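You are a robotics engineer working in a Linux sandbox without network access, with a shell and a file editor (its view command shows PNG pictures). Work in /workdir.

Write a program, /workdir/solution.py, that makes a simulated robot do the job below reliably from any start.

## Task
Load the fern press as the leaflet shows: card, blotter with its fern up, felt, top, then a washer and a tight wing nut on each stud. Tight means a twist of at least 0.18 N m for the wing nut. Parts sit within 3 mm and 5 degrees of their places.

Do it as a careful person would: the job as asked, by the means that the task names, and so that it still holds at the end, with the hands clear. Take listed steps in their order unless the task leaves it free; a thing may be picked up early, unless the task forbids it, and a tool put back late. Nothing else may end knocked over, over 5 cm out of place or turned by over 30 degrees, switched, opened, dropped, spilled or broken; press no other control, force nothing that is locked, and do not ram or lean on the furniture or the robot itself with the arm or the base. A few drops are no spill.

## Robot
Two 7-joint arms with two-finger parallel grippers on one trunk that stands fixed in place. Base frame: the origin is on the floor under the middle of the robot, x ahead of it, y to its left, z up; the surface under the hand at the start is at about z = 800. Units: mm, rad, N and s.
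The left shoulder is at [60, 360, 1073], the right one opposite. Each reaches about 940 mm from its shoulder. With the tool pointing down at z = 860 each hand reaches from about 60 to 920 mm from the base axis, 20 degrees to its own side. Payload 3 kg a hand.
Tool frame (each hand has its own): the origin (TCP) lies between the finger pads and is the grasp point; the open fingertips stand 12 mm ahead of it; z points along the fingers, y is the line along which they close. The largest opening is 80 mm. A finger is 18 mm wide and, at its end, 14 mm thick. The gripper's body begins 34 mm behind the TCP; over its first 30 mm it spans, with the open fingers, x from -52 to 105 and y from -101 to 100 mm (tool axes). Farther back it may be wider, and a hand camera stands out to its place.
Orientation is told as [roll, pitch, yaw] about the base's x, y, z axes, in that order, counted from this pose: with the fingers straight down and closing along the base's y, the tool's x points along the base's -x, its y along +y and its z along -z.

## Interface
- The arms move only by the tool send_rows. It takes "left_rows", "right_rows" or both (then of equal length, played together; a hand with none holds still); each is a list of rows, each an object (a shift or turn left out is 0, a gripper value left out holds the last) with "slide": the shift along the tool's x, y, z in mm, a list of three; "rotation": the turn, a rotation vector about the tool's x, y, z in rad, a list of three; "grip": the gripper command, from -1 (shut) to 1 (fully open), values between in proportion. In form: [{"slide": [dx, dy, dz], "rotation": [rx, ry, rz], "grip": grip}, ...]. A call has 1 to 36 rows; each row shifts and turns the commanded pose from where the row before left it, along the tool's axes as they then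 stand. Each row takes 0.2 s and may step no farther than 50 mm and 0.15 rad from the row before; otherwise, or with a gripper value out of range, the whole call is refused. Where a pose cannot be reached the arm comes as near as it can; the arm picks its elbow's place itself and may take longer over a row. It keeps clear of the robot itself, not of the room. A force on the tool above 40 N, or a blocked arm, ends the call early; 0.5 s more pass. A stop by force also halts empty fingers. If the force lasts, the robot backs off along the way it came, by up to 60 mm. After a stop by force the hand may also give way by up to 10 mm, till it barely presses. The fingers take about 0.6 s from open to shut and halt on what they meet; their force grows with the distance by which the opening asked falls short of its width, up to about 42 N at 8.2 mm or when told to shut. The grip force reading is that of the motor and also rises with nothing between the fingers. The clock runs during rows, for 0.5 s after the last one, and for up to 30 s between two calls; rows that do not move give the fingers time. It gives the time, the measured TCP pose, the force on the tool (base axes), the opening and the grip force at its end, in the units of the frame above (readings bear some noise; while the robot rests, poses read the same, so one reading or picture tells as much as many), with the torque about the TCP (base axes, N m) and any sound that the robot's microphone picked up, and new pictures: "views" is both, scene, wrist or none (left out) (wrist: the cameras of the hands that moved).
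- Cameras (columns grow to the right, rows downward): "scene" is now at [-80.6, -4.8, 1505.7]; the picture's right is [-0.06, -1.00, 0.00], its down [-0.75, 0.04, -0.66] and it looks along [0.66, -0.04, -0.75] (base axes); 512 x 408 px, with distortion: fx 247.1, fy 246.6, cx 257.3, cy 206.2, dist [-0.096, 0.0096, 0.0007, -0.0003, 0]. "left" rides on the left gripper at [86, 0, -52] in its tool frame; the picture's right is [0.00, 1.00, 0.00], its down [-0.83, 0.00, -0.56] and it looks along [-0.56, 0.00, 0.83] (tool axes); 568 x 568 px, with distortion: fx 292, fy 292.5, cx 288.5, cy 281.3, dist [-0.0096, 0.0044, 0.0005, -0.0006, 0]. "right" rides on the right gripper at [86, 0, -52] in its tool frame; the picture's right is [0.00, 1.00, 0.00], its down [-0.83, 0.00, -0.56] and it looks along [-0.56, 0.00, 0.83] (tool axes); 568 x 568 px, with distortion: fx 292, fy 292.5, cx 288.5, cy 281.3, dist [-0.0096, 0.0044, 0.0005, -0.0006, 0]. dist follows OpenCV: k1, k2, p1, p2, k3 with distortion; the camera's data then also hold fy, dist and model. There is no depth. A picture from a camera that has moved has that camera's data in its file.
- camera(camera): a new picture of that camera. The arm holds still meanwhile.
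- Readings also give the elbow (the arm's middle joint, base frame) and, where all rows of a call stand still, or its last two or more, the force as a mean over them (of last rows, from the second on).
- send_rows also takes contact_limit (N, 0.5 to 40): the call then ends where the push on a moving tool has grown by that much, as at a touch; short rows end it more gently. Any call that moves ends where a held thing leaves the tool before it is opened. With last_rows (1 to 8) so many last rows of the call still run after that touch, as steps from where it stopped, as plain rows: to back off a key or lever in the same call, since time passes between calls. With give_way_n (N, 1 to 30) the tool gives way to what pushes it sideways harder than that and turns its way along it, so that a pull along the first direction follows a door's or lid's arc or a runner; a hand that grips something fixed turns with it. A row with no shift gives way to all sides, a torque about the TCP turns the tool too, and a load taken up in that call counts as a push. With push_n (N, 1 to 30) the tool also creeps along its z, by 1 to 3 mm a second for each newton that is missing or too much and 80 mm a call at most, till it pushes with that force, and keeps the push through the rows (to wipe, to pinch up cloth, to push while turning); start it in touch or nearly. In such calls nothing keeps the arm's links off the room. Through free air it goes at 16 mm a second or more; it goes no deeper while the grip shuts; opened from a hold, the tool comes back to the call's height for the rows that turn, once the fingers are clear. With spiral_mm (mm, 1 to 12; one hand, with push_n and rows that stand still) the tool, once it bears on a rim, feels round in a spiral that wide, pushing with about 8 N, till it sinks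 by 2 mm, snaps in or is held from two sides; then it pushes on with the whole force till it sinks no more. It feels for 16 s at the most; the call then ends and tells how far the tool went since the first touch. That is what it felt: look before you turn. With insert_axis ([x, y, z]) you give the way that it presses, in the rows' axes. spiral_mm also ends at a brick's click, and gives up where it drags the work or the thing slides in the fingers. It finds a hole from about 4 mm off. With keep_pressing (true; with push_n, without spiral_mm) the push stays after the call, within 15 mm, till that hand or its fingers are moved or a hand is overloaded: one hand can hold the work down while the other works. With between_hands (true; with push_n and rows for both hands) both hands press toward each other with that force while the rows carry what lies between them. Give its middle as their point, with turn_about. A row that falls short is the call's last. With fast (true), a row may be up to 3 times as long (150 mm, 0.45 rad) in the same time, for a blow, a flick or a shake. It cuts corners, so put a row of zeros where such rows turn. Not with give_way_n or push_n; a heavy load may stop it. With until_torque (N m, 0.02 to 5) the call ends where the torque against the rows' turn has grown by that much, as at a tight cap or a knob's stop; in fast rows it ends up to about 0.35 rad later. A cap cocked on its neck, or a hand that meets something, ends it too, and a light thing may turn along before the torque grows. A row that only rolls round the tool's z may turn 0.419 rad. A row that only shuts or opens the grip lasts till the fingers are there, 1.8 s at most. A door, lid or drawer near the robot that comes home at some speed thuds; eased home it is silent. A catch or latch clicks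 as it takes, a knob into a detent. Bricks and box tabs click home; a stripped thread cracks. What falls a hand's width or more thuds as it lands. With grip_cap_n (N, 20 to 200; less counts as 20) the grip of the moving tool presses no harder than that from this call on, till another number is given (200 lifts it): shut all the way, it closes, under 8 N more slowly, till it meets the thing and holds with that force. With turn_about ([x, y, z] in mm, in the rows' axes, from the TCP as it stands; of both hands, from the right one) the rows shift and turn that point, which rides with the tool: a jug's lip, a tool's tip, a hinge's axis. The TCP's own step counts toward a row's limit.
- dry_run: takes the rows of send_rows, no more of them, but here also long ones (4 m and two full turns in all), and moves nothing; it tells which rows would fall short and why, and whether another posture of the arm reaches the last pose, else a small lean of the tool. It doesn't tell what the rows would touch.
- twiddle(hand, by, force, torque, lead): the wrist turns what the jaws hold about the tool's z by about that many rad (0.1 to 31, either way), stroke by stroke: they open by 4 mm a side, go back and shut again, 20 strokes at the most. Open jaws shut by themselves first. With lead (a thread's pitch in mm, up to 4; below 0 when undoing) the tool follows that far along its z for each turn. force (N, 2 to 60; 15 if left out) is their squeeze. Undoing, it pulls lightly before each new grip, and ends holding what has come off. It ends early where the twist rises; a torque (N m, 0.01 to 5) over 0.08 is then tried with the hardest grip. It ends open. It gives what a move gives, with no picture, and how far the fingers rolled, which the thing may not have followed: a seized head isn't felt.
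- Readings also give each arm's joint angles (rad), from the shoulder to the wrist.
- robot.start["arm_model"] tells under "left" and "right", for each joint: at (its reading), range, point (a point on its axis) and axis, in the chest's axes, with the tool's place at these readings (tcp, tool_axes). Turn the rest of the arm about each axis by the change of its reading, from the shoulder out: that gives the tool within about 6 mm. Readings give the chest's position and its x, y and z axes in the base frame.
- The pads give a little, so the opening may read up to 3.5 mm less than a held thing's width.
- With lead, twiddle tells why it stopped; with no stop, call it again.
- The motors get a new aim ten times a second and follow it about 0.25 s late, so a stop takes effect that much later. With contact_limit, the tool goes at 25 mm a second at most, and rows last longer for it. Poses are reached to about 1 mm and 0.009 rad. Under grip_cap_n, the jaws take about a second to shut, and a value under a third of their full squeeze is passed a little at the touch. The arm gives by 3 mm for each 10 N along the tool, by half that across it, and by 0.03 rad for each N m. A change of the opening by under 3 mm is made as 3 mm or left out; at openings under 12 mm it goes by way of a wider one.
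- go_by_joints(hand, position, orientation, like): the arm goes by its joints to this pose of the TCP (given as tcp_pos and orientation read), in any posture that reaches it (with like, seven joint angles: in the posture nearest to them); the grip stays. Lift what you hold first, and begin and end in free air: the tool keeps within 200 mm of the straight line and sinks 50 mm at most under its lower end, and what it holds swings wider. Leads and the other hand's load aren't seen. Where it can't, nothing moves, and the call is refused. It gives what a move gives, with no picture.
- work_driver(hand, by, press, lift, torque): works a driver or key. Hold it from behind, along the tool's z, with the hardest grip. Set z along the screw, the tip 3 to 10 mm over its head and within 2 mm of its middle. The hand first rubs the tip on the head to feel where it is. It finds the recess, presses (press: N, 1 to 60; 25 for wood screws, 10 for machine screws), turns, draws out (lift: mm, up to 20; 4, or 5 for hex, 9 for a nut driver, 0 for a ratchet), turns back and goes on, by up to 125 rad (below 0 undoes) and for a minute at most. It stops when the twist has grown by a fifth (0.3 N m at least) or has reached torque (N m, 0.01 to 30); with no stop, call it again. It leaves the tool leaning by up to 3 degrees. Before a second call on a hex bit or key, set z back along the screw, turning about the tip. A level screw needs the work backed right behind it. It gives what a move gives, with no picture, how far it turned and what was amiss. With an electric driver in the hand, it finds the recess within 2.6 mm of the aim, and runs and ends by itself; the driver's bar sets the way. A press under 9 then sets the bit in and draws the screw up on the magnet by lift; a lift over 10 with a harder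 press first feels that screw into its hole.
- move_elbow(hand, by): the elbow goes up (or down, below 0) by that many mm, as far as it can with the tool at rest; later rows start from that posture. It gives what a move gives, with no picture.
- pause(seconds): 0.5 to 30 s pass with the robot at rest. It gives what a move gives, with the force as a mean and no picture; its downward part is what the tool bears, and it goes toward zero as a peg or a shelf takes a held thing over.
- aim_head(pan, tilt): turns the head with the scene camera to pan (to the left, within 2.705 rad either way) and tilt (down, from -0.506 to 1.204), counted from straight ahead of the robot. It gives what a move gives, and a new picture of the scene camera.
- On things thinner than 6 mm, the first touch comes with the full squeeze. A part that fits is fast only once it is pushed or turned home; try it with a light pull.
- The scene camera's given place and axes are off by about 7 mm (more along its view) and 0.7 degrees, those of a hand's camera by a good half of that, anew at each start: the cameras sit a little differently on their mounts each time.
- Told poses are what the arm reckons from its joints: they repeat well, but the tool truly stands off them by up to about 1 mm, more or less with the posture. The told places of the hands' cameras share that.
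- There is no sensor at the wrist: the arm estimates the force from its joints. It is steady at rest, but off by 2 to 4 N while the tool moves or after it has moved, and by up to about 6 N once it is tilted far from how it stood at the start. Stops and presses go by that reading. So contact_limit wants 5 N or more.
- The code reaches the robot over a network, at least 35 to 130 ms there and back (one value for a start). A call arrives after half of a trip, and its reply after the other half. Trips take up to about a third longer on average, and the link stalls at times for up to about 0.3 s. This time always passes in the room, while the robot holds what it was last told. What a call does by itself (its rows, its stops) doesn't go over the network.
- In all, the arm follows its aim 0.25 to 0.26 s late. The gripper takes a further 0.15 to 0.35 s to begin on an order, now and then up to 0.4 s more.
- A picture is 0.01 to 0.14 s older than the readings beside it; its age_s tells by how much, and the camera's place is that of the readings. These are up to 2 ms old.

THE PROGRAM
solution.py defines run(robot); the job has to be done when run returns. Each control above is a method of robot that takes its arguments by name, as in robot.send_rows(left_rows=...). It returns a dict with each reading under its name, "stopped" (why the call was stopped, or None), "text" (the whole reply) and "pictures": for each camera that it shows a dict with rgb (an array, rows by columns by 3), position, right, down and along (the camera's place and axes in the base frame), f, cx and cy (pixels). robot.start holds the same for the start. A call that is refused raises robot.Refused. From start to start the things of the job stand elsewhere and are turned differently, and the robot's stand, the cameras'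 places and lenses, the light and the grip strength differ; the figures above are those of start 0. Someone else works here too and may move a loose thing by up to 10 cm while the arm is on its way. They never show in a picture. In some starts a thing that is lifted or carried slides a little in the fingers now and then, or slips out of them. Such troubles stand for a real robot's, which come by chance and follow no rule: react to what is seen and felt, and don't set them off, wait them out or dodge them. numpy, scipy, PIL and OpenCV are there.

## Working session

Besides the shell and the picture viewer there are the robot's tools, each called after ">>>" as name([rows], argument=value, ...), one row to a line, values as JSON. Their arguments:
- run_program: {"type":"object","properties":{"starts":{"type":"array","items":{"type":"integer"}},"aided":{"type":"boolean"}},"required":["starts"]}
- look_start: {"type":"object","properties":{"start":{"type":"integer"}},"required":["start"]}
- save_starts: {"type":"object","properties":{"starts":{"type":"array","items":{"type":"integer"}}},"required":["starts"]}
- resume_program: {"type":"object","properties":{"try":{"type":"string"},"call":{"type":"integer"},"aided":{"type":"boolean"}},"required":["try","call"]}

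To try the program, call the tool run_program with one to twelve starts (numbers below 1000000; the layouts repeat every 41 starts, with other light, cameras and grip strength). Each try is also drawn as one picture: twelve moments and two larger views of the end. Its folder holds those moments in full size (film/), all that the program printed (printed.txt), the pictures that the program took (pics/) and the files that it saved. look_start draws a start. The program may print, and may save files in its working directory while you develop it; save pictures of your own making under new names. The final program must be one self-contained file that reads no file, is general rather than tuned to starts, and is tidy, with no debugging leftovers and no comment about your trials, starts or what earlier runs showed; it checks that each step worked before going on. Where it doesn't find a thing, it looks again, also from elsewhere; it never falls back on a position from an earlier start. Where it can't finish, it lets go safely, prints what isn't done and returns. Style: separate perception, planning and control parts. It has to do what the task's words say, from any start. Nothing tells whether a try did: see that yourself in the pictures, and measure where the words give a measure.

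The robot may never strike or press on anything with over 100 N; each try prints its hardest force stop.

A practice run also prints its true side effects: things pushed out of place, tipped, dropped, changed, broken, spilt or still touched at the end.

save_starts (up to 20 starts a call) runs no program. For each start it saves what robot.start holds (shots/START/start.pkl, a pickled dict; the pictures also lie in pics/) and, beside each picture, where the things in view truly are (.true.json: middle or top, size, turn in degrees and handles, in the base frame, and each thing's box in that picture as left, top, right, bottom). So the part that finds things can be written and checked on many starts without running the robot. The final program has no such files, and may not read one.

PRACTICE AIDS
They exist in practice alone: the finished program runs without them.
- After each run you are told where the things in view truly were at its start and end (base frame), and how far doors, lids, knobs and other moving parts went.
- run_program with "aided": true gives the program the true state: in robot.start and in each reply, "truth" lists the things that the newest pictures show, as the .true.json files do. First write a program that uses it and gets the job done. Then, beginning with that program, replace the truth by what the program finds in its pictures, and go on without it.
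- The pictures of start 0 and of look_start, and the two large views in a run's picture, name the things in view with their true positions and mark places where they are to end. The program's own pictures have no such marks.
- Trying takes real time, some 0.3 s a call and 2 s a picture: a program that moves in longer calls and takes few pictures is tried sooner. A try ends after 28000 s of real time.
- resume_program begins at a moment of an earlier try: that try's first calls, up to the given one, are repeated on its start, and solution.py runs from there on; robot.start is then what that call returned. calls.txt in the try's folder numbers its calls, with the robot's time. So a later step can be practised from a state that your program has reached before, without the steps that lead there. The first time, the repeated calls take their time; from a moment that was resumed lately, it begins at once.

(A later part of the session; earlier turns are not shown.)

```bash
cd /workdir && sed -n 1,560p solution.py
```

```text
"""Load the fern press: card, blotter, felt, top, four washers, four wing nuts.

The file has five parts: geometry, perception, planning, control and the job.
Lengths are in mm, angles in rad, all in the robot's base frame unless said.
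"""
import contextlib
import functools
import itertools

import cv2
import numpy as np
from scipy import ndimage
from scipy.optimize import least_squares
from scipy.spatial.transform import Rotation

# =============================================================================
# Geometry
# =============================================================================

DEG = np.pi / 180
EX, EY, UP = np.eye(3)
TOOL_DOWN = np.diag([-1.0, 1.0, -1.0])      # tool axes with the fingers straight down
TIP = 12.0                                  # fingertips ahead of the TCP


def vec(*values):
    return np.array(values, float)


def unit(v):
    return v / np.maximum(np.linalg.norm(v, axis=-1, keepdims=True), 1e-12)


def wrap(angle, period=2 * np.pi):
    return (angle + period / 2) % period - period / 2


def turn(rotation_vector):
    return cv2.Rodrigues(np.array(rotation_vector, float))[0]


def turn_vector(matrix):
    return Rotation.from_matrix(matrix).as_rotvec()


def heading(angle):
    return vec(np.cos(angle), np.sin(angle), 0)


def bearing(v):
    return np.arctan2(v[1], v[0])


def flat_distance(a, b):
    return np.hypot(a[0] - b[0], a[1] - b[1])


def swing_vector(a, b):
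    """The shortest rotation that takes unit vector a to unit vector b."""
    axis = np.cross(a, b)
    return unit(axis) * np.arctan2(np.linalg.norm(axis), a @ b)


class Pose:
    """A frame: its origin p, and its axes as the columns of R."""

    def __init__(self, p=(0, 0, 0), R=np.eye(3)):
        self.p, self.R = np.array(p, float), np.array(R, float)

    @staticmethod
    def level(p, yaw):
        return Pose(p, turn(UP * yaw))

    def __call__(self, points):
        return np.asarray(points, float) @ self.R.T + self.p

    def __matmul__(self, other):
        return Pose(self(other.p), self.R @ other.R)

    def local(self, points):
        return (np.asarray(points, float) - self.p) @ self.R

    def inverse(self):
        return Pose(-self.p @ self.R, self.R.T)

    def at(self, x, y, z):
        """The same axes at a point given in this frame."""
        return Pose(self((x, y, z)), self.R)

    def shifted(self, shift):
        return Pose(self.p + shift, self.R)

    def at_height(self, z):
        return Pose((self.p[0], self.p[1], z), self.R)

    def turned(self, rotation_vector, about=None):
        """Turned by a base-frame rotation about a point (its origin if none)."""
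        about = self.p if about is None else about
        matrix = turn(rotation_vector)
        return Pose(about + matrix @ (self.p - about), matrix @ self.R)

    @property
    def yaw(self):
        return bearing(self.R[:, 0])

    @property
    def tilt(self):
        return np.arccos(np.clip(self.R[2, 2], -1, 1))


def tool_axes(yaw, lean=0.0, toward=0.0):
    """Fingers down and turned by yaw; then the wrist leans toward a bearing."""
    return turn(np.cross(UP, heading(toward)) * lean) @ turn(UP * yaw) @ TOOL_DOWN


def swing_and_yaw(axes):
    """Splits tool axes into the lean (a rotation vector) and the yaw before it."""
    swing = swing_vector(-UP, axes[:, 2])
    return swing, bearing((turn(-swing) @ axes @ TOOL_DOWN)[:, 0])


class Box:
    """A block given by its x, y and z ranges in a frame."""

    def __init__(self, frame, *ranges):
        low, high = np.sort(ranges, 1).T
        self.pose, self.half = frame.at(*(low + high) / 2), (high - low) / 2

    def distance(self, points):
        """Below zero inside."""
        beyond = np.abs(self.pose.local(points)) - self.half
        return np.linalg.norm(np.maximum(beyond, 0), axis=-1) + np.minimum(beyond.max(-1), 0)

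    def blocks(self, eye, points):
        """Whether it stands between the eye and each point."""
        origin = self.pose.local(eye)
        sight = self.pose.local(points) - origin + 1e-9
        first, second = (-self.half - origin) / sight, (self.half - origin) / sight
        enter, leave = np.minimum(first, second).max(-1), np.maximum(first, second).min(-1)
        return np.maximum(enter, 0) < np.minimum(leave, 1)

    def edge_points(self, spacing):
        points = []
        for axis in range(3):
            ticks = [(-h, h) for h in self.half]
            ticks[axis] = np.linspace(-1, 1, int(2 * self.half[axis] / spacing) + 2) * self.half[axis]
            points.append(np.stack(np.meshgrid(*ticks), -1).reshape(-1, 3))
        return self.pose(np.vstack(points))


def rectangle(half_x, half_y, x=0.0, y=0.0):
    return np.array([(-1, -1), (1, -1), (1, 1), (-1, 1)]) * (half_x, half_y) + (x, y)


def patch(half_x, half_y, z=0.0, count=9):
    """A level grid of points."""
    ticks = np.linspace(-1, 1, count)
    return np.array([(x * half_x, y * half_y, z) for x in ticks for y in ticks])


# =============================================================================
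# Perception: fitting edge models to pictures
# =============================================================================

class Shape:
    """Points on the edges of a solid, each with its tangent and its two faces' normals."""

    def __init__(self, *parts):
        self.rows = np.vstack([getattr(part, "rows", part) for part in parts])
        self.points = self.rows[:, :3]
        self.distance = None            # from points to the solid, for shapes that hide their own edges

    @staticmethod
    def edge(a, b, normal, other, spacing, smooth=False):
        """A smooth edge shows only where it is the outline."""
        a, b = np.asarray(a, float), np.asarray(b, float)
        count = max(1, round(np.linalg.norm(b - a) / spacing))
        return np.array([np.r_[a + (b - a) * (i + 0.5) / count, unit(b - a), normal, other, smooth]
                         for i in range(count)])

    @staticmethod
    def prism(corners, low, high, spacing, foot=True, smooth=False):
        """An upright prism on a counter-clockwise polygon; without foot, its top rim alone."""
        flat = np.c_[corners, np.zeros(len(corners))]
        sides = unit(np.cross(np.roll(flat, -1, 0) - flat, UP))
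        edges = []
        for a, b, side, before in zip(flat, np.roll(flat, -1, 0), sides, np.roll(sides, 1, 0)):
            edges.append(Shape.edge(a + UP * high, b + UP * high, UP, side, spacing))
            if foot:
                edges.append(Shape.edge(a + UP * low, b + UP * low, -UP, side, spacing))
                edges.append(Shape.edge(a + UP * low, a + UP * high, side, before, spacing, smooth))
        return Shape(*edges)

    @staticmethod
    def ring(radius, height, count=16, at=(0, 0), face=UP):
        spokes = [heading(angle) for angle in np.arange(count) * 2 * np.pi / count]
        return Shape([np.r_[vec(*at, height) + radius * spoke, np.cross(UP, spoke), face, spoke, 0]
                      for spoke in spokes])

    @staticmethod
    def barrel(radius, low, high, spacing, at=(0, 0), count=48):
        half = np.pi / count
        return Shape(*[Shape.edge(vec(*at, low) + radius * heading(angle),
                                  vec(*at, high) + radius * heading(angle),
                                  heading(angle - half), heading(angle + half), spacing, True)
                       for angle in np.arange(count) * 2 * half])

    def mapped(self, matrix):
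        """The shape turned or mirrored."""
        return Shape(np.c_[(self.rows[:, :12].reshape(-1, 3) @ matrix.T).reshape(-1, 12), self.rows[:, 12]])

    def seen_from(self, eye, pose):
        """The points that face the eye and their tangents, in the base frame."""
        sight = pose.local(eye) - self.points
        first = np.sum(sight * self.rows[:, 6:9], 1) > 0
        second = np.sum(sight * self.rows[:, 9:12], 1) > 0
        rows = self.rows[np.where(self.rows[:, 12] > 0, first ^ second, first | second)]
        if self.distance:
            rays = unit(pose.local(eye) - rows[:, :3]) * np.arange(1.0, 24, 1.5)[:, None, None]
            rows = rows[self.distance(rows[:, :3] + rays).min(0) > -0.3]
        return pose(rows[:, :3]), rows[:, 3:6] @ pose.R.T


class Body:
    """A pose to be fitted. Slack tells how far it may be off along and about its own axes."""

    def __init__(self, shape, pose, slack=(0,) * 6, in_front=False):
        self.shape, self.pose, self.slack = shape, pose, np.array(slack, float)
        self.expected, self.in_front = pose, in_front
        self.match = 0.0                # share of its visible edges found in the pictures

    def offset(self):
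        return np.r_[self.expected.local(self.pose.p), turn_vector(self.expected.R.T @ self.pose.R)]


SIGHT, LENS = vec(-0.561, 0, 0.828), vec(86, 0, -52)        # of a hand camera, in the tool frame


class Camera:
    """What is learnt about one camera: how it sits on its mount, and its colour cast."""

    def __init__(self):
        self.mount = Body(None, Pose(), (5, 5, 5, 0.012, 0.012, 0.012))
        self.gains = np.ones(3)


class View:
    """One picture with its geometry. Screens are the boxes known to block the sight."""

    BINS = 12

    def __init__(self, picture, camera, tool=None, opening=0.0, screens=()):
        u, _, v = np.linalg.svd(np.c_[picture["right"], picture["down"], picture["along"]])
        self.told = Pose(tool(LENS) if tool else picture["position"], u @ v)
        self.camera, self.tool, self.opening, self.screens = camera, tool, opening, list(screens)
        self.focus = vec(picture["f"], picture.get("fy", picture["f"]))
        self.centre = vec(picture["cx"], picture["cy"])
        self.distortion = np.array(picture.get("dist", np.zeros(5)), float)
        rgb = cv2.GaussianBlur(np.asarray(picture["rgb"], np.float32), (0, 0), 0.7)
        self.rgb = rgb * np.float32(120 / max(rgb.mean(), 1))
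        self.clear = np.zeros(rgb.shape[:2], np.uint8)
        self.mask_own_hand()

    def mask_own_hand(self):
        self.clear[4:-4, 4:-4] = 1
        if self.tool is None:
            return
        for side in (-1, 1):
            for section in FINGER_SECTIONS:
                points = [(x, side * (self.opening / 2 + y), z) for x in (-10, 10) for y, z in section]
                outline = cv2.convexHull(self.project(self.tool(points)).round().astype(np.int32))
                cv2.fillConvexPoly(self.clear, outline, 0)
        self.clear[int(self.project(self.tool((20, 0, -33)))[1]):] = 0

    @property
    def pose(self):
        return self.told @ self.camera.mount.pose

    def project(self, points):
        x, y, z = np.moveaxis(self.pose.local(points), -1, 0)
        z = np.maximum(z, 0.5 * np.hypot(x, y) + 1e-6)
        x, y = x / z, y / z
        k1, k2, p1, p2, k3 = self.distortion
        square = x * x + y * y
        scale = 1 + square * (k1 + square * (k2 + square * k3)) + 2 * (p1 * y + p2 * x)
        return np.stack([x * scale + p2 * square, y * scale + p1 * square], -1) * self.focus + self.centre

    def rays(self, pixels):
        plain = (np.reshape(pixels, (-1, 1, 2)) - self.centre) / self.focus
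        plain = cv2.undistortPoints(plain, np.eye(3), self.distortion).reshape(-1, 2)
        return unit(np.c_[plain, np.ones(len(plain))] @ self.pose.R.T)

    def on_level(self, pixels, z):
        rays = self.rays(pixels)
        return self.pose.p + rays * ((z - self.pose.p[2]) / np.minimum(rays[:, 2:], -1e-3))

    def scale_at(self, point):
        """Pixels for each mm at that point."""
        return self.focus[0] / np.linalg.norm(point - self.pose.p)

    def index(self, pixels):
        rows, columns = self.clear.shape
        return (np.clip(pixels[..., 1] + 0.5, 0, rows - 1).astype(int),
                np.clip(pixels[..., 0] + 0.5, 0, columns - 1).astype(int))

    def shows(self, points):
        shown = self.clear[self.index(self.project(points))] > 0
        for box in self.screens:
            shown &= ~box.blocks(self.pose.p, points)
        return shown

    def sample(self, pixels, image=None):
        pixels = np.asarray(pixels, np.float32)
        return cv2.remap(self.rgb if image is None else image, pixels[..., 0], pixels[..., 1],
                         cv2.INTER_CUBIC, borderMode=cv2.BORDER_REPLICATE)

    def tints(self, points=None):
        """Redness and yellowness (logs of R/G and G/B) of the picture, or of the points in view."""
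        rgb = self.rgb if points is None else self.rgb[self.index(self.project(points[self.shows(points)]))]
        return -np.diff(np.log(rgb * self.camera.gains + 6), axis=-1)

    def edge_map(self, spread, masked=True):
        """For each direction and pixel, how clearly an edge runs there, within spread pixels."""
        dx, dy = (cv2.Scharr(self.rgb, -1, *order) / 32 for order in ((1, 0), (0, 1)))
        xx, xy, yy = (dx * dx).sum(2), (dx * dy).sum(2), (dy * dy).sum(2)
        strength, direction = np.sqrt(np.hypot(yy - xx, 2 * xy)), np.arctan2(-2 * xy, yy - xx)
        disc = cv2.getStructuringElement(cv2.MORPH_ELLIPSE, (2 * spread + 1,) * 2)
        maps = []
        for angle in np.arange(self.BINS, dtype=np.float32) * 2 * np.pi / self.BINS:
            along = strength / (strength + 6) * np.maximum(np.cos(direction - angle), 0) ** 3
            maps.append(cv2.GaussianBlur(cv2.dilate(along, disc), (0, 0), 0.4 + 0.4 * spread))
        return np.where(self.clear | (not masked), maps, np.float32(0.25))

    def bins(self, points, tangents):
        """Which of the edge map's directions each tangent has in the picture."""
        along = self.project(points + tangents) - self.project(points)
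        return np.round(np.arctan2(along[..., 1], along[..., 0]) / np.pi * self.BINS).astype(int) % self.BINS

    def edge_scores(self, edge_map, points, tangents, shifts):
        """For each shift of some model edges, how well they lie on those of the edge map."""
        scores = []
        for some in np.array_split(shifts, len(shifts) // 1000 + 1):        # to save memory
            moved = points + some[:, None]
            scores.append(edge_map[(self.bins(moved, tangents), *self.index(self.project(moved)))].sum(1))
        return np.concatenate(scores) / max(len(points), 1)

    def edges_near(self, points, tangents, reach):
        """Across each model edge: the normal, the distance to a picture edge, and its clearness."""
        pixels = self.project(points)
        along = unit(self.project(points + 0.05 * tangents) - pixels)
        normals = along[:, ::-1] * (-1, 1)
        steps = np.arange(-np.ceil(4 * reach) - 3, np.ceil(4 * reach) + 4) / 2
        line = pixels[:, None] + normals[:, None] * steps[:, None]
        colours = sum(self.sample(line + along[:, None] * aside) for aside in (-1, 0, 1)) / 3
        slope = np.linalg.norm(colours[:, 2:] - colours[:, :-2], axis=2)
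        before, middle, after, steps = slope[:, :-2], slope[:, 1:-1], slope[:, 2:], steps[2:-2]
        clearness = middle / (middle + 10) * ((middle > before) & (middle >= after) & (middle > 3))
        best = np.arange(len(points)), np.argmax(clearness * np.exp(-0.5 * (steps / reach) ** 2), 1)
        bend = np.minimum(before[best] - 2 * middle[best] + after[best], -1e-6)
        fine = np.clip((before[best] - after[best]) / bend, -1, 1) / 4
        return normals, steps[best[1]] + fine, clearness[best]


def adjust(pairs, reaches=(3, 2, 1.5, 1, 1), mounts=()):
    """Moves the bodies of (view, body) pairs, and camera mounts, till model and pictures agree."""
    free = list(dict.fromkeys([body for _, body in pairs] + list(mounts)))
    place = {body: slice(6 * i, 6 * i + 6) for i, body in enumerate(free)}
    slack = np.concatenate([body.slack for body in free])
    for reach in reaches:
        matrix = np.eye(len(slack))
        pull = -np.concatenate([body.offset() for body in free]) / np.maximum(slack, 1e-6)
        hits = {body: [] for body in free}
        for view, body in pairs:
            eye = view.pose
            points, tangents = body.shape.seen_from(eye.p, body.pose)
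            shown = view.shows(points) | body.in_front
            if shown.sum() < 4:
                continue
            points = points[shown]
            normals, misses, clearness = view.edges_near(points, tangents[shown], reach)
            moved = view.project(points[:, None] + 0.01 * np.eye(3)) - view.project(points)[:, None]
            rates = np.sum(moved * normals[:, None], 2) / 0.01
            jacobian = np.zeros((len(points), len(slack)))
            turns = np.cross(points - body.pose.p, rates)
            jacobian[:, place[body]] = np.c_[rates @ body.expected.R, turns @ body.expected.R]
            if view.camera.mount in place:
                turns = np.cross(points - eye.p, rates)
                jacobian[:, place[view.camera.mount]] = -np.c_[rates @ eye.R, turns @ eye.R]
            jacobian *= slack
            weights = clearness / ((0.45 * reach) ** 2 + misses ** 2 * (1 + (misses / reach) ** 2))
            matrix += jacobian.T @ (jacobian * weights[:, None])
            pull += jacobian.T @ (weights * misses)
            hits[body].extend((np.abs(misses) < 1.0) & (clearness > 0.3))
        step = slack * np.linalg.solve(matrix, pull)
        for body in free:
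            shift, twist = step[place[body]].reshape(2, 3) @ body.expected.R.T
            body.pose = body.pose.turned(twist).shifted(shift)
            body.match = np.sum(hits[body]) / max(len(hits[body]), 12)


def scan(view, shape, pose, radius, turns=(0.0,), count=3):
    """The poses that suit the picture best among shifts and turns of this one in its xy plane."""
    spread = 1 if radius * view.scale_at(pose.p) < 60 or len(turns) == 1 else 2
    step = 1.6 * spread / view.scale_at(pose.p)
    ticks = np.arange(-np.ceil(radius / step), np.ceil(radius / step) + 1) * step
    shifts = np.array([(x, y, 0) for x in ticks for y in ticks if np.hypot(x, y) < radius + step])
    shifts, axis = shifts @ pose.R.T, pose.R[:, 2]
    edge_map, scores = view.edge_map(spread), []
    for angle in turns:
        points, tangents = shape.seen_from(view.pose.p, pose.turned(axis * angle))
        shown = view.shows(points)
        if radius < 30 and shown.sum() > 12:
            points, tangents = points[shown], tangents[shown]
        every = max(1, len(points) // 50)
        scores.append(view.edge_scores(edge_map, points[::every], tangents[::every], shifts))
    angles, scores = np.take(turns, np.argmax(scores, 0)), np.max(scores, 0)
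    poses = []
    while len(poses) < count and scores.max() > 0:
        best = np.argmax(scores)
        poses.append(pose.turned(axis * angles[best]).shifted(shifts[best]))
        scores[np.linalg.norm(shifts - shifts[best], axis=1) < 3 * step] = 0
    return poses


def fit(views, shape, poses, slack, in_front=False):
    """Fits the shape from each of the poses; the bodies come best first."""
    bodies = [Body(shape, pose, slack, in_front) for pose in poses]
    for body in bodies:
        adjust([(view, body) for view in views])
    return sorted(bodies, key=lambda body: -body.match)


def best(bodies):
    return max(bodies, key=lambda body: body.match)


# =============================================================================
# Perception: the things of this job
# =============================================================================

TABLE_GUESS = 800.0
MAT_HALF, MAT_THICKNESS = (149.7, 309.6), 9.3
PRESS_HALF, BASE_THICKNESS, TOP_THICKNESS = 75.0, 16.1, 12.0
STUDS, STUD_RADIUS, STUD_HEIGHT = rectangle(60, 60), 3.0, 58.2
STUD_NUMBERS = frozenset(range(len(STUDS)))
HANDLE_HALF, HANDLE_HEIGHT, SPACER_HEIGHT = (50, 11.5), 20.0, 14.0
SHEET_HALF, SHEET_CUT = 70.0, 27.0
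SHEETS = {"card": 4.0, "blotter": 4.0, "felt": 6.0}             # thickness, in loading order
BLUE_TO_BROWN = ("felt", "blotter", "card")
WASHER_RADIUS, WASHER_THICKNESS, RAIL_HEIGHT = 10.0, 2.0, 8.0

# Where the board's fittings hold the parts, in the frame of the mat's top; the search begins there.
BASE_PLACE, TOP_PLACE = (45, 0, 0), (50, 215, SPACER_HEIGHT)
SLOTS = [(x, -215, 0) for x in (115, 60, 5)]
RAIL_PLACES = [(-100, y, RAIL_HEIGHT) for y in (75, 25, -25, -75)]

# Sections through a finger as (distance outward from its pad, tool z).
FINGER_SECTIONS = (((-1.5, 10), (15.5, 10), (15.5, -8), (-1.5, -8)),
                   ((8, -7), (16, -7), (28, -23), (28, -34), (16, -34)))

LEVEL_SLACK = (6, 6, 0, 0, 0, 0.08)
LOOSE_SLACK = (6, 6, 4, 0, 0, 0.08)
FREE_SLACK = (8, 8, 8, 0.15, 0.15, 0.1)


def finger_shape(opening):
    edges = []
    for side in (-1, 1):
        for line in (((9.5, -5), (9.5, 7)), ((14.5, -5), (14.5, 7)), ((2, 9.1), (8, 9.1)),
                     ((10, 9.1), (13, 9.1))):
            ends = [(8.8, side * (opening / 2 + y), z) for y, z in line]
            edges.append(Shape.edge(*ends, EX, EX, 1.0))
    return Shape(*edges)


def stud_shape(low, at=(0, 0)):
    return Shape(Shape.barrel(STUD_RADIUS - 0.15, low, STUD_HEIGHT - 1, (STUD_HEIGHT - low) / 7, at),
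                 Shape.ring(2.1, STUD_HEIGHT, 10, at))


MAT = Shape.prism(rectangle(*MAT_HALF), 0, 0, 15, foot=False)
BASE = Shape(Shape.prism(rectangle(74.7, 74.7), 0, BASE_THICKNESS, 8, foot=False),
             *[stud_shape(BASE_THICKNESS + 6, at) for at in STUDS])
TOP = Shape(Shape.prism(rectangle(PRESS_HALF, PRESS_HALF), 0, TOP_THICKNESS, 9),
            *[Shape.ring(3.4, TOP_THICKNESS, 12, at) for at in STUDS])
SHEET_OUTLINE = np.array([turn(UP * quarter * np.pi / 2)[:2, :2] @ (SHEET_HALF, side * (SHEET_HALF - SHEET_CUT))
                          for quarter in range(4) for side in (-1, 1)])
SHEET_SHAPES = {name: Shape.prism(SHEET_OUTLINE, -thickness / 2, thickness / 2, 7)
                for name, thickness in SHEETS.items()}
WASHER = Shape(Shape.ring(WASHER_RADIUS, WASHER_THICKNESS, 28), Shape.ring(WASHER_RADIUS, 0, 28, face=-UP),
               Shape.ring(-3.45, WASHER_THICKNESS, 16), Shape.ring(-3.45, 0, 8, face=-UP))


def level_picture(view, image, frame, half_x, half_y, step):
    """The image as seen from straight above the frame's level, rows along x and columns along y."""
    x, y = np.meshgrid(np.arange(-half_x, half_x + 1, step), np.arange(-half_y, half_y + 1, step),
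                       indexing="ij")
    points = frame(np.stack([x, y, 0 * x], -1))
    return view.sample(view.project(points), np.float32(image)), points


def find_board(view):
    """The mat, roughly: a rectangle that is cooler in colour than the wood around it."""
    middle = Pose((550, 0, TABLE_GUESS + MAT_THICKNESS))
    warmth, points = level_picture(view, view.tints().sum(-1), middle, 560, 800, 4)
    wood = np.median(warmth[len(warmth) // 3:-len(warmth) // 4])
    warm = np.tanh((warmth - wood + 0.22) / 0.08)
    ticks = np.arange(-100, 101) * 4.0
    grid = np.stack(np.meshgrid(ticks, ticks, [0], indexing="ij"), -1)[:, :, 0]
    best, board = 0.45, None
    for yaw in np.arange(-44, 45, 2) * DEG:
        outside = (np.abs(Pose.level((0, 0, 0), yaw).local(grid)[..., :2]) - MAT_HALF).max(-1)
        kernel = outside * np.exp(-0.5 * (outside / 20) ** 2)
        scores = cv2.filter2D(warm, -1, kernel / np.abs(kernel).sum(), borderType=cv2.BORDER_CONSTANT)
        if scores.max() > best:
            best, board = scores.max(), Pose.level(points.reshape(-1, 3)[scores.argmax()], yaw)
    return board


def seat_camera(views):
    """A first estimate of a hand camera's mount, from where it sees its own fingers."""
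    mount, view = views[0].camera.mount, views[0]
    mount.pose = Pose()
    points, tangents = finger_shape(view.opening).seen_from(view.pose.p, view.tool)
    shifts = np.array(list(itertools.product(np.arange(-14, 14.1, 0.6), repeat=2)))
    shifts = np.vstack([np.c_[shifts, np.full(len(shifts), z)] for z in np.arange(-19, 19.1, 0.8)])
    steady = np.mean([each.edge_map(1, masked=False) for each in views], 0)
    mount.pose = Pose(shifts[np.argmax(view.edge_scores(steady, points, tangents, -shifts @ view.pose.R.T))])


def locate(views, shape, pose, radius, spin=0.0, slack=LEVEL_SLACK):
    """The best fit of a shape within a level distance and turn of the pose."""
    size = np.linalg.norm(shape.points[:, :2], axis=1).max()
    steps = int(np.ceil(spin * size * views[0].scale_at(pose.p) / 5))
    turns = np.linspace(-spin, spin, 2 * steps + 1)
    return fit(views, shape, [pose] + scan(views[0], shape, pose, radius, turns), slack)[0]


def calibrate(views, base_guess):
    """Finds a hand camera's mount from several views of the press base; returns the base."""
    seat_camera(views)
    mount = views[0].camera.mount
    marks = []
    for view in views:
        view.mask_own_hand()
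        seen = locate([view], BASE, base_guess, 48, 5 * DEG, (6, 6, 4, 0.01, 0.01, 0.08))
        if seen.match > 0.6:
            base_guess = Pose.level(seen.pose.p, seen.pose.yaw)
            marks.append((view, view.project(seen.pose(BASE.points[::40]))))
    if len(marks) < 3:
        return None
    fingers = views[0].tool(finger_shape(views[0].opening).points)
    finger_marks = views[0].project(fingers)

    def place(x):
        mount.pose = Pose(x[:3], turn(x[3:6] / 200))
        return base_guess.shifted(x[6:9]).turned(UP * x[9] / 200)

    def misses(x):
        points = place(x)(BASE.points[::40])
```

```bash
cd /workdir && sed -n 561,1130p solution.py
```

```text
        return np.concatenate([view.project(points) - pixels for view, pixels in marks]
                              + [views[0].project(fingers) - finger_marks]).ravel()

    solution = least_squares(misses, np.r_[mount.pose.p, np.zeros(7)], loss="soft_l1").x
    return Body(BASE, place(solution), LOOSE_SLACK)


def refine_calibration(views, bodies):
    """Adjusts the mounts and the bodies together, to the fingers and the bodies' edges."""
    fingers = [(view, Body(finger_shape(view.opening), view.tool, (0.1, 0.1, 0.1, 0, 0, 0), True))
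               for view in views]
    adjust(fingers + [(view, body) for view in views for body in bodies], (2.5, 2, 1.5, 1.5, 1, 1, 1),
           [view.camera.mount for view in views])


MAT_TINT = vec(-0.14, 0.02)


def balance_colours(views, board):
    """Sets a camera's gains so that the mat takes its usual colour."""
    views[0].camera.gains = np.ones(3)
    bare = board(patch(12, 280, count=15) - 60 * EX)
    red, yellow = np.median(np.vstack([view.tints(bare) for view in views]), 0) - MAT_TINT
    views[0].camera.gains = np.exp([-red, 0, yellow])


def slot_pose(board, slot):
    """A sheet upright in a slot: its x points up and its z at the robot."""
    return board.at(*slot) @ Pose(UP * SHEET_HALF, np.c_[UP, EY, -EX])


def find_racked_sheet(views, name, expected):
    """A sheet stands loosely in its slot, so it may lean either way."""
    foot = expected((-SHEET_HALF, 0, 0))
    leans = [expected.turned(expected.R[:, 1] * lean * DEG, foot) for lean in (-4, -2, 0, 2, 4)]
    poses = [scan(views[0], SHEET_SHAPES[name], lean, 6, count=1)[0] for lean in leans]
    return fit(views, SHEET_SHAPES[name], poses, (1.5, 5, 2, 0.02, 0.03, 0.005))[0]


def find_laid_sheet(view, name, deck):
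    """A sheet lies flat between the studs, or hangs with one side on two of them."""
    half = SHEETS[name] / 2
    rim, seat = Shape.prism(SHEET_OUTLINE, 0, half, 7, foot=False), deck.at(0, 0, half)
    flat = locate([view], rim, seat, 6, 0, (6, 6, 3, 0, 0, 0.08))
    flat.pose = Pose(view.on_level(view.project(flat.pose.p), seat.p[2])[0], flat.pose.R)
    sides = [heading(deck.yaw + quarter * np.pi / 2) for quarter in range(4)]
    hung = [locate([view], rim, seat.turned(np.cross(side, UP) * slope * DEG, deck.p - side * SHEET_HALF),
                   14, 0, (6, 6, 2, 0.04, 0.04, 0.08))
            for side in sides for slope in (7, 11, 15, 19) if flat.match < 0.8]
    return max([flat] + hung, key=lambda body: body.match + 0.1 * (body is flat))


def outline_poses(view):
    """Poses at which a sheet shares four corners in a row with an even patch of the picture."""
    roughness = view.edge_map(0).max(0)
    for limit, rounding in itertools.product((0.15, 0.22, 0.3, 0.45), (2, 4)):
        even = cv2.morphologyEx((roughness < limit) * view.clear, cv2.MORPH_OPEN, np.ones((5, 5)))
        for outline in cv2.findContours(even, cv2.RETR_LIST, cv2.CHAIN_APPROX_SIMPLE)[0]:
            corners = cv2.approxPolyDP(cv2.convexHull(outline), rounding, True)
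            if len(corners) < 4 or cv2.contourArea(outline) < 1200:
                continue
            rays = view.rays(corners) @ view.pose.R
            for first, phase in itertools.product(range(len(rays)), (0, 1)):
                model = np.c_[SHEET_OUTLINE[phase:phase + 4] * 0.96, np.zeros(4)]
                seen = np.roll(rays[:, :2] / rays[:, 2:], first, 0)[:4]
                turns, places = cv2.solvePnPGeneric(model, seen, np.eye(3), None, flags=cv2.SOLVEPNP_IPPE)[1:3]
                yield from (view.pose @ Pose(p.ravel(), turn(r)) for r, p in zip(turns, places) if np.isfinite(r).all())


def fit_strayed_sheet(views, name, possible):
    """The best fit of a sheet, whichever way it lies, among the poses that pass a test; or None."""
    shape, bodies = SHEET_SHAPES[name], []
    for view in views:
        edge_map = view.edge_map(3)

        def score(pose):
            return view.edge_scores(edge_map, *shape.seen_from(view.pose.p, pose), np.zeros((1, 3)))[0]

        for pose in sorted(filter(possible, outline_poses(view)), key=score)[-30:]:
            body = Body(shape, pose, (30, 30, 30, 0.3, 0.3, 0.3))
            adjust([(view, body)], (6, 4, 3, 2))
            adjust([(each, body) for each in views], (6, 4))
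            bodies += fit(views, shape, [body.pose], FREE_SLACK)
    for _ in range(2):
        for body in bodies:
            body.match *= shown_share(views, body) * possible(body.pose)
        if not bodies:
            return None
        found = best(bodies)
        bodies = fit(views, shape, [found.pose.at(0, 0, z) for z in range(-6, 7, 2)], FREE_SLACK)
    return found


def face_tints(view, sheet):
    return view.tints(sheet(patch(45, 45, count=21)))


def warmth_of(view, sheet):
    return np.median(face_tints(view, sheet).sum(1))


def name_by_colour(view, sheet):
    """Of a sheet that lies face up in the light; None for wood, which is as brown as the card but streaky."""
    name = BLUE_TO_BROWN[np.searchsorted((-0.3, 0.3), warmth_of(view, sheet))]
    return None if name == "card" and face_tints(view, sheet)[:, 0].std() > 0.025 else name


def shows_fern(view, sheet):
    red, yellow = face_tints(view, sheet).T
    return len(red) > 0 and np.mean(yellow - 2 * red - np.percentile(yellow - 2 * red, 25) > 0.25) > 0.05


def find_strayed_top(view, last, floor):
    """The top, once it was moved or has fallen: it lies level at some height, or leans on something."""
    level = Pose.level(last.at_height(floor).p, last.yaw)
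    poses = [level.shifted(UP * lift) for lift in (7, 30, STUD_HEIGHT)]
    poses += [level.shifted(UP * 25).turned(heading(k * np.pi / 4) * 18 * DEG) for k in range(8)]
    return best(locate([view], TOP, pose, 110, 40 * DEG, FREE_SLACK) for pose in poses)


def washer_spots(view, area):
    """Places over an area (a flat box) where something like a washer shows, flat or leaning."""
    middle, lean = Pose(view.on_level(view.centre, area.pose.p[2])[0] + UP * 3), Pose(R=turn(EX * 30 * DEG))
    poses = scan(view, WASHER, middle, 200, count=12)
    poses += [pose @ lean for pose in scan(view, WASHER.mapped(lean.R), middle, 160, np.arange(8) * np.pi / 4, 12)]
    bodies = fit([view], WASHER, poses, (3, 3, 3, 0.2, 0.2, 0))
    return [body.pose.p for body in bodies
            if body.match * shown_share([view], body) > 0.65 and area.distance(body.pose.p) < 15]


def shown_share(views, body):
    """Falls from 1 toward 0 once most of a body is hidden."""
    return min(1, np.mean([view.shows(body.pose(body.shape.points)) for view in views]) / 0.6)


def fit_washer(views, near):
    """A washer's pose from views on several sides; mostly it lies flat, but it may lean on something."""
    bodies = [best(locate(views, WASHER, Pose(near - UP * low), 20, 0, (4, 4, 2, 0, 0, 0)) for low in (0, 3, -3, 7))]
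    if bodies[0].match < 0.75:
        leans = [turn(heading(toward * DEG) * tilt * DEG) for tilt in (10, 28, 48, 70) for toward in range(0, 360, 30)]
        ticks = np.arange(-15, 15.1, 1.2)
        grid = near + np.stack(np.meshgrid(ticks, ticks, ticks[4:-4]), -1).reshape(-1, 3)
        scores = np.zeros((len(leans), len(grid)))
        for view in views:
            edge_map, shifts = view.edge_map(1), view.project(grid[:, None]) - view.project(near)
            for score, axes in zip(scores, leans):
                points, tangents = (rows[::2] for rows in WASHER.seen_from(view.pose.p, Pose(near, axes)))
                score += edge_map[(view.bins(points, tangents), *view.index(view.project(points) + shifts))].mean(1)
        poses = [Pose(grid[scores[k].argmax()], leans[k]) for k in np.argsort(-scores.max(1))[:8]]
        bodies += fit(views, WASHER, poses, (3, 3, 3, 0.3, 0.3, 0))
    for body in bodies:
        body.match *= shown_share(views, body)
    return best(bodies)


def fit_stud(views, low, expected):
    """The free end of a stud: first in each view alone, then in all of them."""
    shape = stud_shape(low)
    seen = [locate([view], shape, expected, 9, 0, (3, 3, 0, 0, 0, 0)).pose.p for view in views]
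    guesses = [Pose((a + b) / 2) for a, b in itertools.combinations_with_replacement(seen, 2)]
    return fit(views, shape, guesses, (3, 3, 2, 0, 0, 0))[0]


def find_held(view, shape, held, play):
    """A small part between the fingers; it may have slid down by its play, or aside, or tipped."""
    rest = view.tool @ held
    shifts = [(0, 0, -down) for down in np.arange(0, max(play, 4.5), 2)] + [(aside, 0, 0) for aside in (2, 4, 6)]
    poses = [rest.at(*shift).turned(rest.R[:, 1] * tip) for shift in shifts for tip in (0, -0.5, 0.5)]
    bodies = fit([view], shape, poses, (0.5, 0.5, 0.5, 0.01, 0.1, 0.1), True)
    return max(bodies, key=lambda body: body.match + 0.12 * (body.expected is poses[0]))


def likely_slide(held, shift, play):
    """One camera only tells a held part's shift across its sight; a large one is downward if it can be."""
    across = unit(np.cross(EY, held.p - LENS))
    small = np.clip(shift @ across, -1.2, 1.2)
    large = shift @ across - small
    down = np.clip(large / across[2], 0, play)
    return 0.7 * small * across + ((large - down * across[2]) / across[0], 0, down)


def press_shape(stack_height, covered):
    """The base with as much of its studs as stands out, and with the top once that is on."""
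    low = stack_height - TOP_THICKNESS if covered else 0
    rim = Shape.prism(rectangle(74.8, 74.8), low, stack_height if covered else BASE_THICKNESS, 8, foot=False)
    return Shape(rim, *[stud_shape(stack_height + 4, at) for at in STUDS])


BOSS_RADIUS, BOSS_HEIGHT, WING_THICKNESS, PITCH = 7.0, 9.0, 3.0, 1.0
WING = np.array([(6, 2), (12, 4), (17, 11), (16, 18), (11, 19), (6, 10)], float)


def nut_shape():
    """A wing nut: its origin under the boss, z along its bore and x along its wings."""
    wing = Shape.prism(WING, -WING_THICKNESS / 2, WING_THICKNESS / 2, 2.0, smooth=True).rows
    wing = Shape(wing[(wing[:, 0] > BOSS_RADIUS) | (wing[:, 1] > BOSS_HEIGHT)])
    wings = [wing.mapped(np.c_[side * EX, UP, EY]) for side in (-1, 1)]
    return Shape(*wings, Shape.barrel(BOSS_RADIUS, 0, BOSS_HEIGHT, 2.0),
                 Shape.ring(BOSS_RADIUS, BOSS_HEIGHT, 22), Shape.ring(BOSS_RADIUS, 0, 22, face=-UP))


def nut_distance(points):
    """How far points in a nut's frame are outside it, roughly; below zero inside."""
    x, y, z = np.moveaxis(points, -1, 0)
    boss = np.maximum(np.hypot(x, y) - BOSS_RADIUS, np.abs(z - BOSS_HEIGHT / 2) - BOSS_HEIGHT / 2)
    wing = np.abs(y) - WING_THICKNESS / 2
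    for corner, along in zip(WING, unit(np.roll(WING, -1, 0) - WING)):
        wing = np.maximum(wing, (np.abs(x) - corner[0]) * along[1] - (z - corner[1]) * along[0])
    return np.minimum(boss, wing)


NUT = nut_shape()
NUT.distance = nut_distance
NUT_POINTS = np.array(list(itertools.product(np.arange(-15, 16, 2.5), (-5.5, 0, 5.5), np.arange(1, 19, 2.3))))
NUT_POINTS = NUT_POINTS[nut_distance(NUT_POINTS) < -0.3]
NUT_MIDDLE = NUT_POINTS.mean(0)


def brass_map(view, glare=False):
    """From 0 to 1, how much each pixel looks like brass: yellow without wood's red, or glaring."""
    red, yellow = np.moveaxis(view.tints(), -1, 0)
    brass = (yellow - 1.5 * np.abs(red) - 0.26) / 0.2
    if glare:
        green = view.rgb[..., 1] + 6
        ground = cv2.morphologyEx(cv2.GaussianBlur(green, (0, 0), 1), cv2.MORPH_OPEN, np.ones((27, 27)))
        brass = np.maximum(brass, (green / ground - 1.25) / 0.15 * (red < 0.15) * (green > 150))
    return np.float32(np.clip(brass, 0, 1) * (red > -0.15))


def brass_spots(view, area):
    """Places over an area (a flat box) where a nut's worth of brass shows."""
    brass, points = level_picture(view, brass_map(view) * view.clear, area.pose.at(0, 0, BOSS_RADIUS),
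                                  *area.half[:2], 1.5)
    amount = cv2.GaussianBlur(brass, (0, 0), 7)
    spots = points[(amount == ndimage.maximum_filter(amount, 17)) & (amount > 0.08)]
    return spots[view.shows(spots)]


def fit_nut(views, near):
    """A nut's pose from views on several sides: first by its outlines, then by its edges."""
    ticks = np.arange(-32, 33.0)
    grid = near + np.stack(np.meshgrid(ticks, ticks, ticks, indexing="ij"), -1)
    filled = np.mean([cv2.GaussianBlur(brass_map(view, True), (0, 0), 1)[view.index(view.project(grid))]
                      for view in views], 0) ** 2

    def fill(points):
        cells = np.clip(np.round(points - grid[0, 0, 0]), 0, len(ticks) - 1).astype(int)
        return filled[tuple(np.moveaxis(cells, -1, 0))].mean(-1)

    middle = near
    for _ in range(5):
        weights = filled ** 3 * (np.linalg.norm(grid - middle, axis=-1) < 20) + 1e-12
        middle = np.average(grid.reshape(-1, 3), 0, weights.ravel())
    turns = Rotation.random(3000, random_state=0).as_matrix()
    clouds = (NUT_POINTS - NUT_MIDDLE) @ turns.transpose(0, 2, 1) + middle
    likely = np.argsort(-fill(clouds))[:150]
    shifts = np.array(list(itertools.product(np.arange(-3, 3.1, 1.5), repeat=3)))
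    scores = fill(clouds[likely, None] + shifts[:, None])
    poses = []
    for k in np.argsort(-scores.max(1)):
        pose = Pose(middle + shifts[scores[k].argmax()], turns[likely[k]]).at(*-NUT_MIDDLE)
        if len(poses) < 8 and all(abs(pose.R[:, 0] @ old.R[:, 0]) + pose.R[:, 2] @ old.R[:, 2] < 1.93
                                  for old in poses):
            poses.append(pose)
    for view in views:
        poses += scan(view, NUT, Pose(middle - NUT_MIDDLE), 8, np.arange(0, 180, 10) * DEG, 1)
    slack = (3, 3, 3, 0.2, 0.2, 0.2)
    bodies = fit(views, NUT, poses, slack)
    for _ in range(2):
        nearby = [bodies[0].pose.turned(0.15 * axis).shifted(np.roll(axis, 1)) for axis in (*np.eye(3), *-np.eye(3))]
        bodies = fit(views, NUT, [body.pose for body in bodies[:3]] + nearby, slack)
    bodies[0].match *= min(1, fill(bodies[0].pose(NUT_POINTS)) / 0.45)
    return bodies[0]


# =============================================================================
# Planning
# =============================================================================

class ArmModel:
    """Kinematics of one arm, to foresee what it reaches and how its wrist must roll."""

    def __init__(self, start, name):
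        model = start["arm_model"][name]
        chest = Pose(start["chest position"], np.transpose(start["chest axes"]))
        self.rest = np.array(model["at"])
        self.low, self.high = np.transpose(model["range"])
        self.points = chest(model["point"])
        self.axes = unit(np.array(model["axis"]) @ chest.R.T)
        self.tool = chest @ Pose(model["tcp"], np.transpose(model["tool_axes"]))
        self.shoulder = self.points[0]
        self.other_shoulder = chest(np.multiply(model["point"][0], (1, -1, 1)))
        self.sense = np.sign(self.axes[0][2])       # of the first joint about the vertical

    def forward(self, joints):
        """The tool's pose and the Jacobian (m and rad) at these joint angles."""
        R, p = np.eye(3), np.zeros(3)
        points, axes = [], []
        for point, axis, angle in zip(self.points, self.axes, joints - self.rest):
            points.append(R @ point + p)
            axes.append(R @ axis)
            R = R @ turn(axis * angle)
            p = points[-1] - R @ point
        tool = Pose(p, R) @ self.tool
        return tool, np.vstack([np.cross(axes, tool.p - points).T / 1000, np.transpose(axes)])

    def solve(self, pose):
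        """Elbow-up joint angles for a pose, and the room (rad) left to the nearest limit."""
        side = bearing(pose.p - self.shoulder)
        roll = self.sense * (side - swing_and_yaw(pose.R)[1])
        joints = vec(self.sense * side, 0, 0, 2.2, 0, 0.9, roll)
        for _ in range(40):
            tool, jacobian = self.forward(joints)
            error = np.r_[(pose.p - tool.p) / 1000, turn_vector(pose.R @ tool.R.T)]
            if np.abs(error).max() < 5e-4:
                break
            inverse = jacobian.T @ np.linalg.inv(jacobian @ jacobian.T + 2e-4 * np.eye(6))
            inward = np.clip(joints, self.low + 0.35, self.high - 0.35) - joints
            inward[6] = 0
            step = inverse @ error + 0.5 * (inward - inverse @ jacobian @ inward)
            joints = joints + step / max(1, np.abs(step).max() / 0.35)
        else:
            return joints, -1.0
        middle = (self.low[6] + self.high[6]) / 2
        joints[6] = middle + wrap(joints[6] - middle)
        stretch = joints[3] - 0.6                   # the elbow is straight near 0.47
        apart = flat_distance(pose(hand_points(40)).T, self.other_shoulder).min()
        return joints, min(np.min(joints - self.low), np.min(self.high - joints), stretch, (apart - 122) / 300)

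    def room(self, pose):
        return self.solve(pose)[1]

    def roll_offset(self, pose):
        """How far the pose's yaw is from the one that has the last joint in mid range."""
        return self.sense * ((self.low[6] + self.high[6]) / 2 - self.solve(pose)[0][6])

    def unwound_yaw(self, pose, roll=None):
        """The pose's yaw, counted so that the last joint stays within its range."""
        roll = self.solve(pose)[0][6] if roll is None else roll
        expected = bearing(pose.p - self.shoulder) - self.sense * roll
        return expected + wrap(swing_and_yaw(pose.R)[1] - expected)


class Workplace:
    """Where the things were last seen."""

    def __init__(self, board):
        self.board, self.base = board, board.at(*BASE_PLACE)
        self.home = self.base           # where the press stood at first
        self.racked = {}                # name: pose of each sheet still in its slot
        self.stack = []                 # what lies in the press
        self.top = None                 # while it lies loose
        self.washers, self.nuts = [], []        # those lying loose
        self.washer_on, self.tight = set(), set()       # numbers of studs
        self.failed_grasps = []         # poses of the tool
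        self.nut_on = {}                # number of a stud: pose of its nut

    @property
    def stack_height(self):
        return BASE_THICKNESS + sum(SHEETS.get(name, TOP_THICKNESS) for name in self.stack)

    @property
    def deck(self):
        """The middle of the uppermost face in the press."""
        return self.base.at(0, 0, self.stack_height)

    @property
    def nut_seat(self):
        return self.deck.p[2] + WASHER_THICKNESS

    def stud(self, number):
        return self.base.at(*STUDS[number], 0)

    def stud_under(self, point):
        """The number of the stud that a part at this point is on, or None."""
        return next((number for number in STUD_NUMBERS if flat_distance(point, self.stud(number).p) < 6), None)

    def failures(self, tool):
        """How often a grasp like this one has failed."""
        return sum(np.linalg.norm(tool.p - old.p) < 8 and np.linalg.norm(turn_vector(tool.R.T @ old.R)) < 0.2
                   for old in self.failed_grasps)

    def side_of(self, point):
        return "left" if self.base.local(point)[1] > 0 else "right"

    def outward(self, side):
        """The yaw at which a hand's camera points away from the other hand."""
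        return self.base.yaw - side * np.pi / 2

    def floors(self):
        """What a part may lie on."""
        board, under = self.board, -MAT_THICKNESS
        boxes = [Box(board, (-210, 600), (-900, 900), (under - 60, under)),
                 Box(board, (-150, 150), (-310, 310), (under - 9, 0)),
                 Box(board.at(RAIL_PLACES[0][0], 0, 0), (-4, 4), (-95, 95), (-9, RAIL_HEIGHT)),
                 Box(self.base, (-75, 75), (-75, 75), (-9, self.stack_height))]
        boxes += [Box(board.at(*slot), (-12, 12), (-35, 35), (-9, 20)) for slot in SLOTS]
        boxes += [Box(board.at(*TOP_PLACE), (-60, 60), (y - 5, y + 5), (-20, 0)) for y in (-35, 35)]
        top = self.deck.at(0, 0, -TOP_THICKNESS) if "top" in self.stack else self.top
        if top is not None:
            boxes += [Box(top, (-75, 75), (-75, 75), (0, TOP_THICKNESS)),
                      Box(top, (-50, 50), (-11, 11), (0, TOP_THICKNESS + HANDLE_HEIGHT))]
        return boxes

    def sheets(self):
        return [Box(pose, (-x, x), (-y, y), (-3, 3))
                for pose in self.racked.values() for x, y in ((70, 43), (43, 70), (52, 61), (61, 52))]

    def may_be_strayed_sheet(self, pose):
        return (Box(self.board, (-220, 330), (-560, 350), (-25, 150)).distance(pose.p) < 0
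                and all(np.linalg.norm(pose.p - known.p) > 9 for known in (self.deck, *self.racked.values())))

    def screens(self):
        """What blocks the sight, a little smaller than it is so that its own edges show."""
        outline = ((73.5, 73.5),) if "top" in self.stack else ((66, 44), (44, 66))
        return self.backdrop() + [Box(self.base, (-x, x), (-y, y), (0, self.stack_height - 2)) for x, y in outline]

    def backdrop(self):
        """The leaflet leans back from just behind the mat's left half; other things stand farther off."""
        leaflet = self.board.at(158, 0, -MAT_THICKNESS) @ Pose(R=turn(EY * 30 * DEG))
        return [Box(leaflet, (0, 300), (-30, 700), (0, 320)), Box(self.board, (340, 700), (-700, 700), (0, 300))]

    def obstacles(self, besides=None):
        """What a hand must not touch."""
        boxes = self.floors() + self.sheets() + self.backdrop()
        boxes += [Box(self.stud(number), (-3, 3), (-3, 3), (0, STUD_HEIGHT)) for number in STUD_NUMBERS]
        boxes += [Box(pose, (-9, 9), (-9, 9), (0, 2)) for pose in self.washers if pose is not besides]
        for pose in self.nuts + list(self.nut_on.values()):
            if pose is not besides:
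                boxes += [Box(pose, (-7, 7), (-7, 7), (0, 9)), Box(pose, (-17, 17), (-2, 2), (5, 19))]
        return boxes

    def search_areas(self):
        """Where loose parts may lie: on and around the mat, and on the press."""
        return [Box(self.board, (-215, 260), (-420, 420), (0, 0)), Box(self.deck, (-75, 75), (-75, 75), (0, 0))]

    def over(self, spot):
        """Where the TCP stands to look closely at a spot."""
        return vec(*spot[:2], max(spot[2] + 55, self.base.p[2] + 97))

    def floor_height(self, point):
        return max([box.pose.p[2] + box.half[2] for box in self.floors()
                    if np.all(np.abs(box.pose.local(point)[:2]) < box.half[:2])], default=0.0)

    def hover(self, points):
        """How far a resting part seems to float, which is the error of its measured height."""
        return UP * np.clip(min(box.distance(points).min() for box in self.floors()), -3, 3)

    def open_space(self, points):
        """How far points at one height are from everything that rises above them."""
        return np.min([box.distance(points) for box in self.obstacles()
                       if box.edge_points(1000)[:, 2].max() > points[0, 2]], 0)

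    def free_spots(self, side):
        """Places on the front of the mat; first those with room around them, and on that side."""
        places = np.array([(x, sign * y, 1) for x in (-105, -85) for y in range(150, 270, 15) for sign in (-1, 1)])
        merit = np.minimum(self.open_space(self.board(places)), 65) + 10 * side * np.sign(places[:, 1])
        return self.board(places[np.argsort(-merit, kind="stable")] - UP)


@functools.lru_cache
def hand_boxes(opening):
    """The hand in the tool frame: the fingertips as they are, the rest with 3 mm to spare."""
    tool, boxes = Pose(), []
    for side in (-1, 1):
        for half, y, z in ((9, (0, 14.5), (-7, TIP)), (12, (4, 23), (-15, -7)), (13, (8, 29.5), (-35, -15))):
            boxes.append(Box(tool, (-half, half), side * (opening / 2 + np.array(y)), z))
    return boxes + [Box(tool, (-28, 28), (-104, 104), (-47, -32)), Box(tool, (-34, 34), (-104, 104), (-115, -47)),
                    Box(tool, (-55, -28), (-20, 20), (-85, -45)), Box(tool, (28, 113), (-28, 28), (-95, -43)),
                    Box(tool, (-50, 50), (-50, 50), (-260, -112))]


@functools.lru_cache
def hand_points(opening):
    return np.vstack([box.edge_points(np.clip(0.3 * box.half.min(), 2.5, 8)) for box in hand_boxes(opening)])


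def clearance(tool, opening, obstacles):
    """The least gap between the hand and the obstacles, counted up to 20 mm."""
    hand, points, gap = hand_boxes(opening), tool(hand_points(opening)), 20.0
    for obstacle in obstacles:
        nearest = obstacle.distance(points).min()
        gap = min(gap, nearest)
        if nearest < 40 and obstacle.half.max() < 100:
            edges = tool.local(obstacle.edge_points(4))
            gap = min(gap, *(box.distance(edges).min() for box in hand))
        if gap < -2:
            break
    return gap


def look_pose(target, distance, axes):
    """The tool's pose that centres the target in its camera."""
    return Pose(target - axes @ (LENS + distance * SIGHT), axes)


def viewpoint(place, model, target, distance, yaw, lean):
    """Looks at the target from that side, or from the nearest side that the arm reaches."""
    yaws = place.board.yaw + yaw + vec(0, 45, -45, 90, -90, 135, -135, 180) * DEG
    poses = [look_pose(target, distance, tool_axes(yaw, lean, yaw + np.pi)) for yaw in yaws]
    return max(poses, key=lambda pose: min(model.room(pose), clearance(pose, 80, place.backdrop()) / 50, 0.12))


def viewpoints(place, model, point, side):
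    """Three poses at a point, a quarter turn apart, moved off the leaflet or a shoulder where need be."""
    for shift in (0, -20, 20, -40, 40, -60, 60, -80):
        poses = [Pose(point + shift * place.board.R[:, 0], tool_axes(place.outward(side) + quarter * np.pi / 2))
                 for quarter in (-1, 0, 1)]
        if clearance(poses[1], 80, place.backdrop()) > 12 and min(map(model.room, poses)) > 0.07:
            return poses
    return None


def travel_heights(place, begin, goal, load):
    """The TCP heights, at both ends of a way, at which the hand and a load hanging so far below pass over all."""
    highest = place.base.p[2] + STUD_HEIGHT + 12
    line = np.linspace(begin.p, goal.p, 12)
    if any(flat_distance(point, sheet.p) < 200 for sheet in place.racked.values() for point in line):
        highest = place.board.p[2] + 2 * SHEET_HALF
    leans = np.pi - vec(begin.tilt, goal.tilt)
    return highest + 15 + np.maximum(max(load, TIP), 110 * np.sin(leans) - 35 * np.cos(leans))


SHEET_GRIP, PAD_LENGTH = 30.0, 19.0                 # both from the fingertips
SHEET_IN_HAND = Pose((0, 0, TIP + SHEET_HALF - SHEET_GRIP), np.c_[UP, -EX, -EY])
LAY_SLOPE, RELEASE_SLOPE = 33 * DEG, 47 * DEG       # the flattest at which the hand clears the mat


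def sheet_grasp(sheet, flip):
    """Takes an upright sheet by its top edge; without flip, its z face will be laid up."""
    upright = Pose(sheet((SHEET_HALF - SHEET_GRIP + TIP, 0, 0)), tool_axes(bearing(sheet.R[:, 2]) + np.pi / 2))
    return upright.turned(UP * np.pi * flip)


def sheet_way(place, tool):
    """Carries a hanging sheet edgewise out of the rack, and low over the studs to the press."""
    raised = tool.at_height(max(tool.p[2], place.base.p[2] + STUD_HEIGHT + 2 * SHEET_HALF + 8))
    x, _, z = place.base.local(raised.p)
    # Leaning sideways first keeps the wrist away from its straight posture.
    leaning = tool_axes(place.base.yaw + np.pi / 2, 30 * DEG, 115 * DEG)
    return [raised, Pose(place.base((x, -20, z)), tool.R), Pose(place.base((-10, 0, z)), leaning)]


def sloped_sheet(deck, thickness, slope, far_edge):
    """A sheet whose far lower edge lies on the deck while its near edge is raised."""
    return deck @ Pose(EX * far_edge, turn(EY * slope)) @ Pose((-SHEET_HALF, 0, thickness / 2))


def lowering_poses(deck, tool, opening, far_edge):
    """With the jaws open, the lower finger lets the sheet's near edge down to the deck."""
    heel = vec(0, opening / 2, TIP - PAD_LENGTH)            # of the pad; it bears the sheet
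    begin = deck.local(tool(heel))
    height = 2.5 + 14.5 * np.cos(RELEASE_SLOPE) + PAD_LENGTH * np.sin(RELEASE_SLOPE)
    length = np.hypot(far_edge - begin[0], begin[2])
    poses = []
    for share in np.linspace(0, 1, 9)[1:]:
        z = begin[2] + share * (height - begin[2])
        x = far_edge + min(1, 1.5 * share) * (SHEET_HALF - far_edge) - np.sqrt(length ** 2 - z ** 2)
        axes = turn(deck.R[:, 1] * share * (RELEASE_SLOPE - LAY_SLOPE)) @ tool.R
        poses.append(Pose(deck((x, begin[1], z)) - axes @ heel, axes))
    return poses


def scoop_pose(sheet, thickness, opening, pitch, depth, aside):
    """The tool, pitched more steeply than a sheet, with the sheet's near edge so deep on its lower pad."""
    edge = sheet.at(-SHEET_HALF, aside, -thickness / 2)
    return (edge @ Pose(R=turn(EY * pitch) @ SHEET_IN_HAND.R.T)).at(0, -opening / 2, depth - TIP)


def scoops(sheet, thickness):
```

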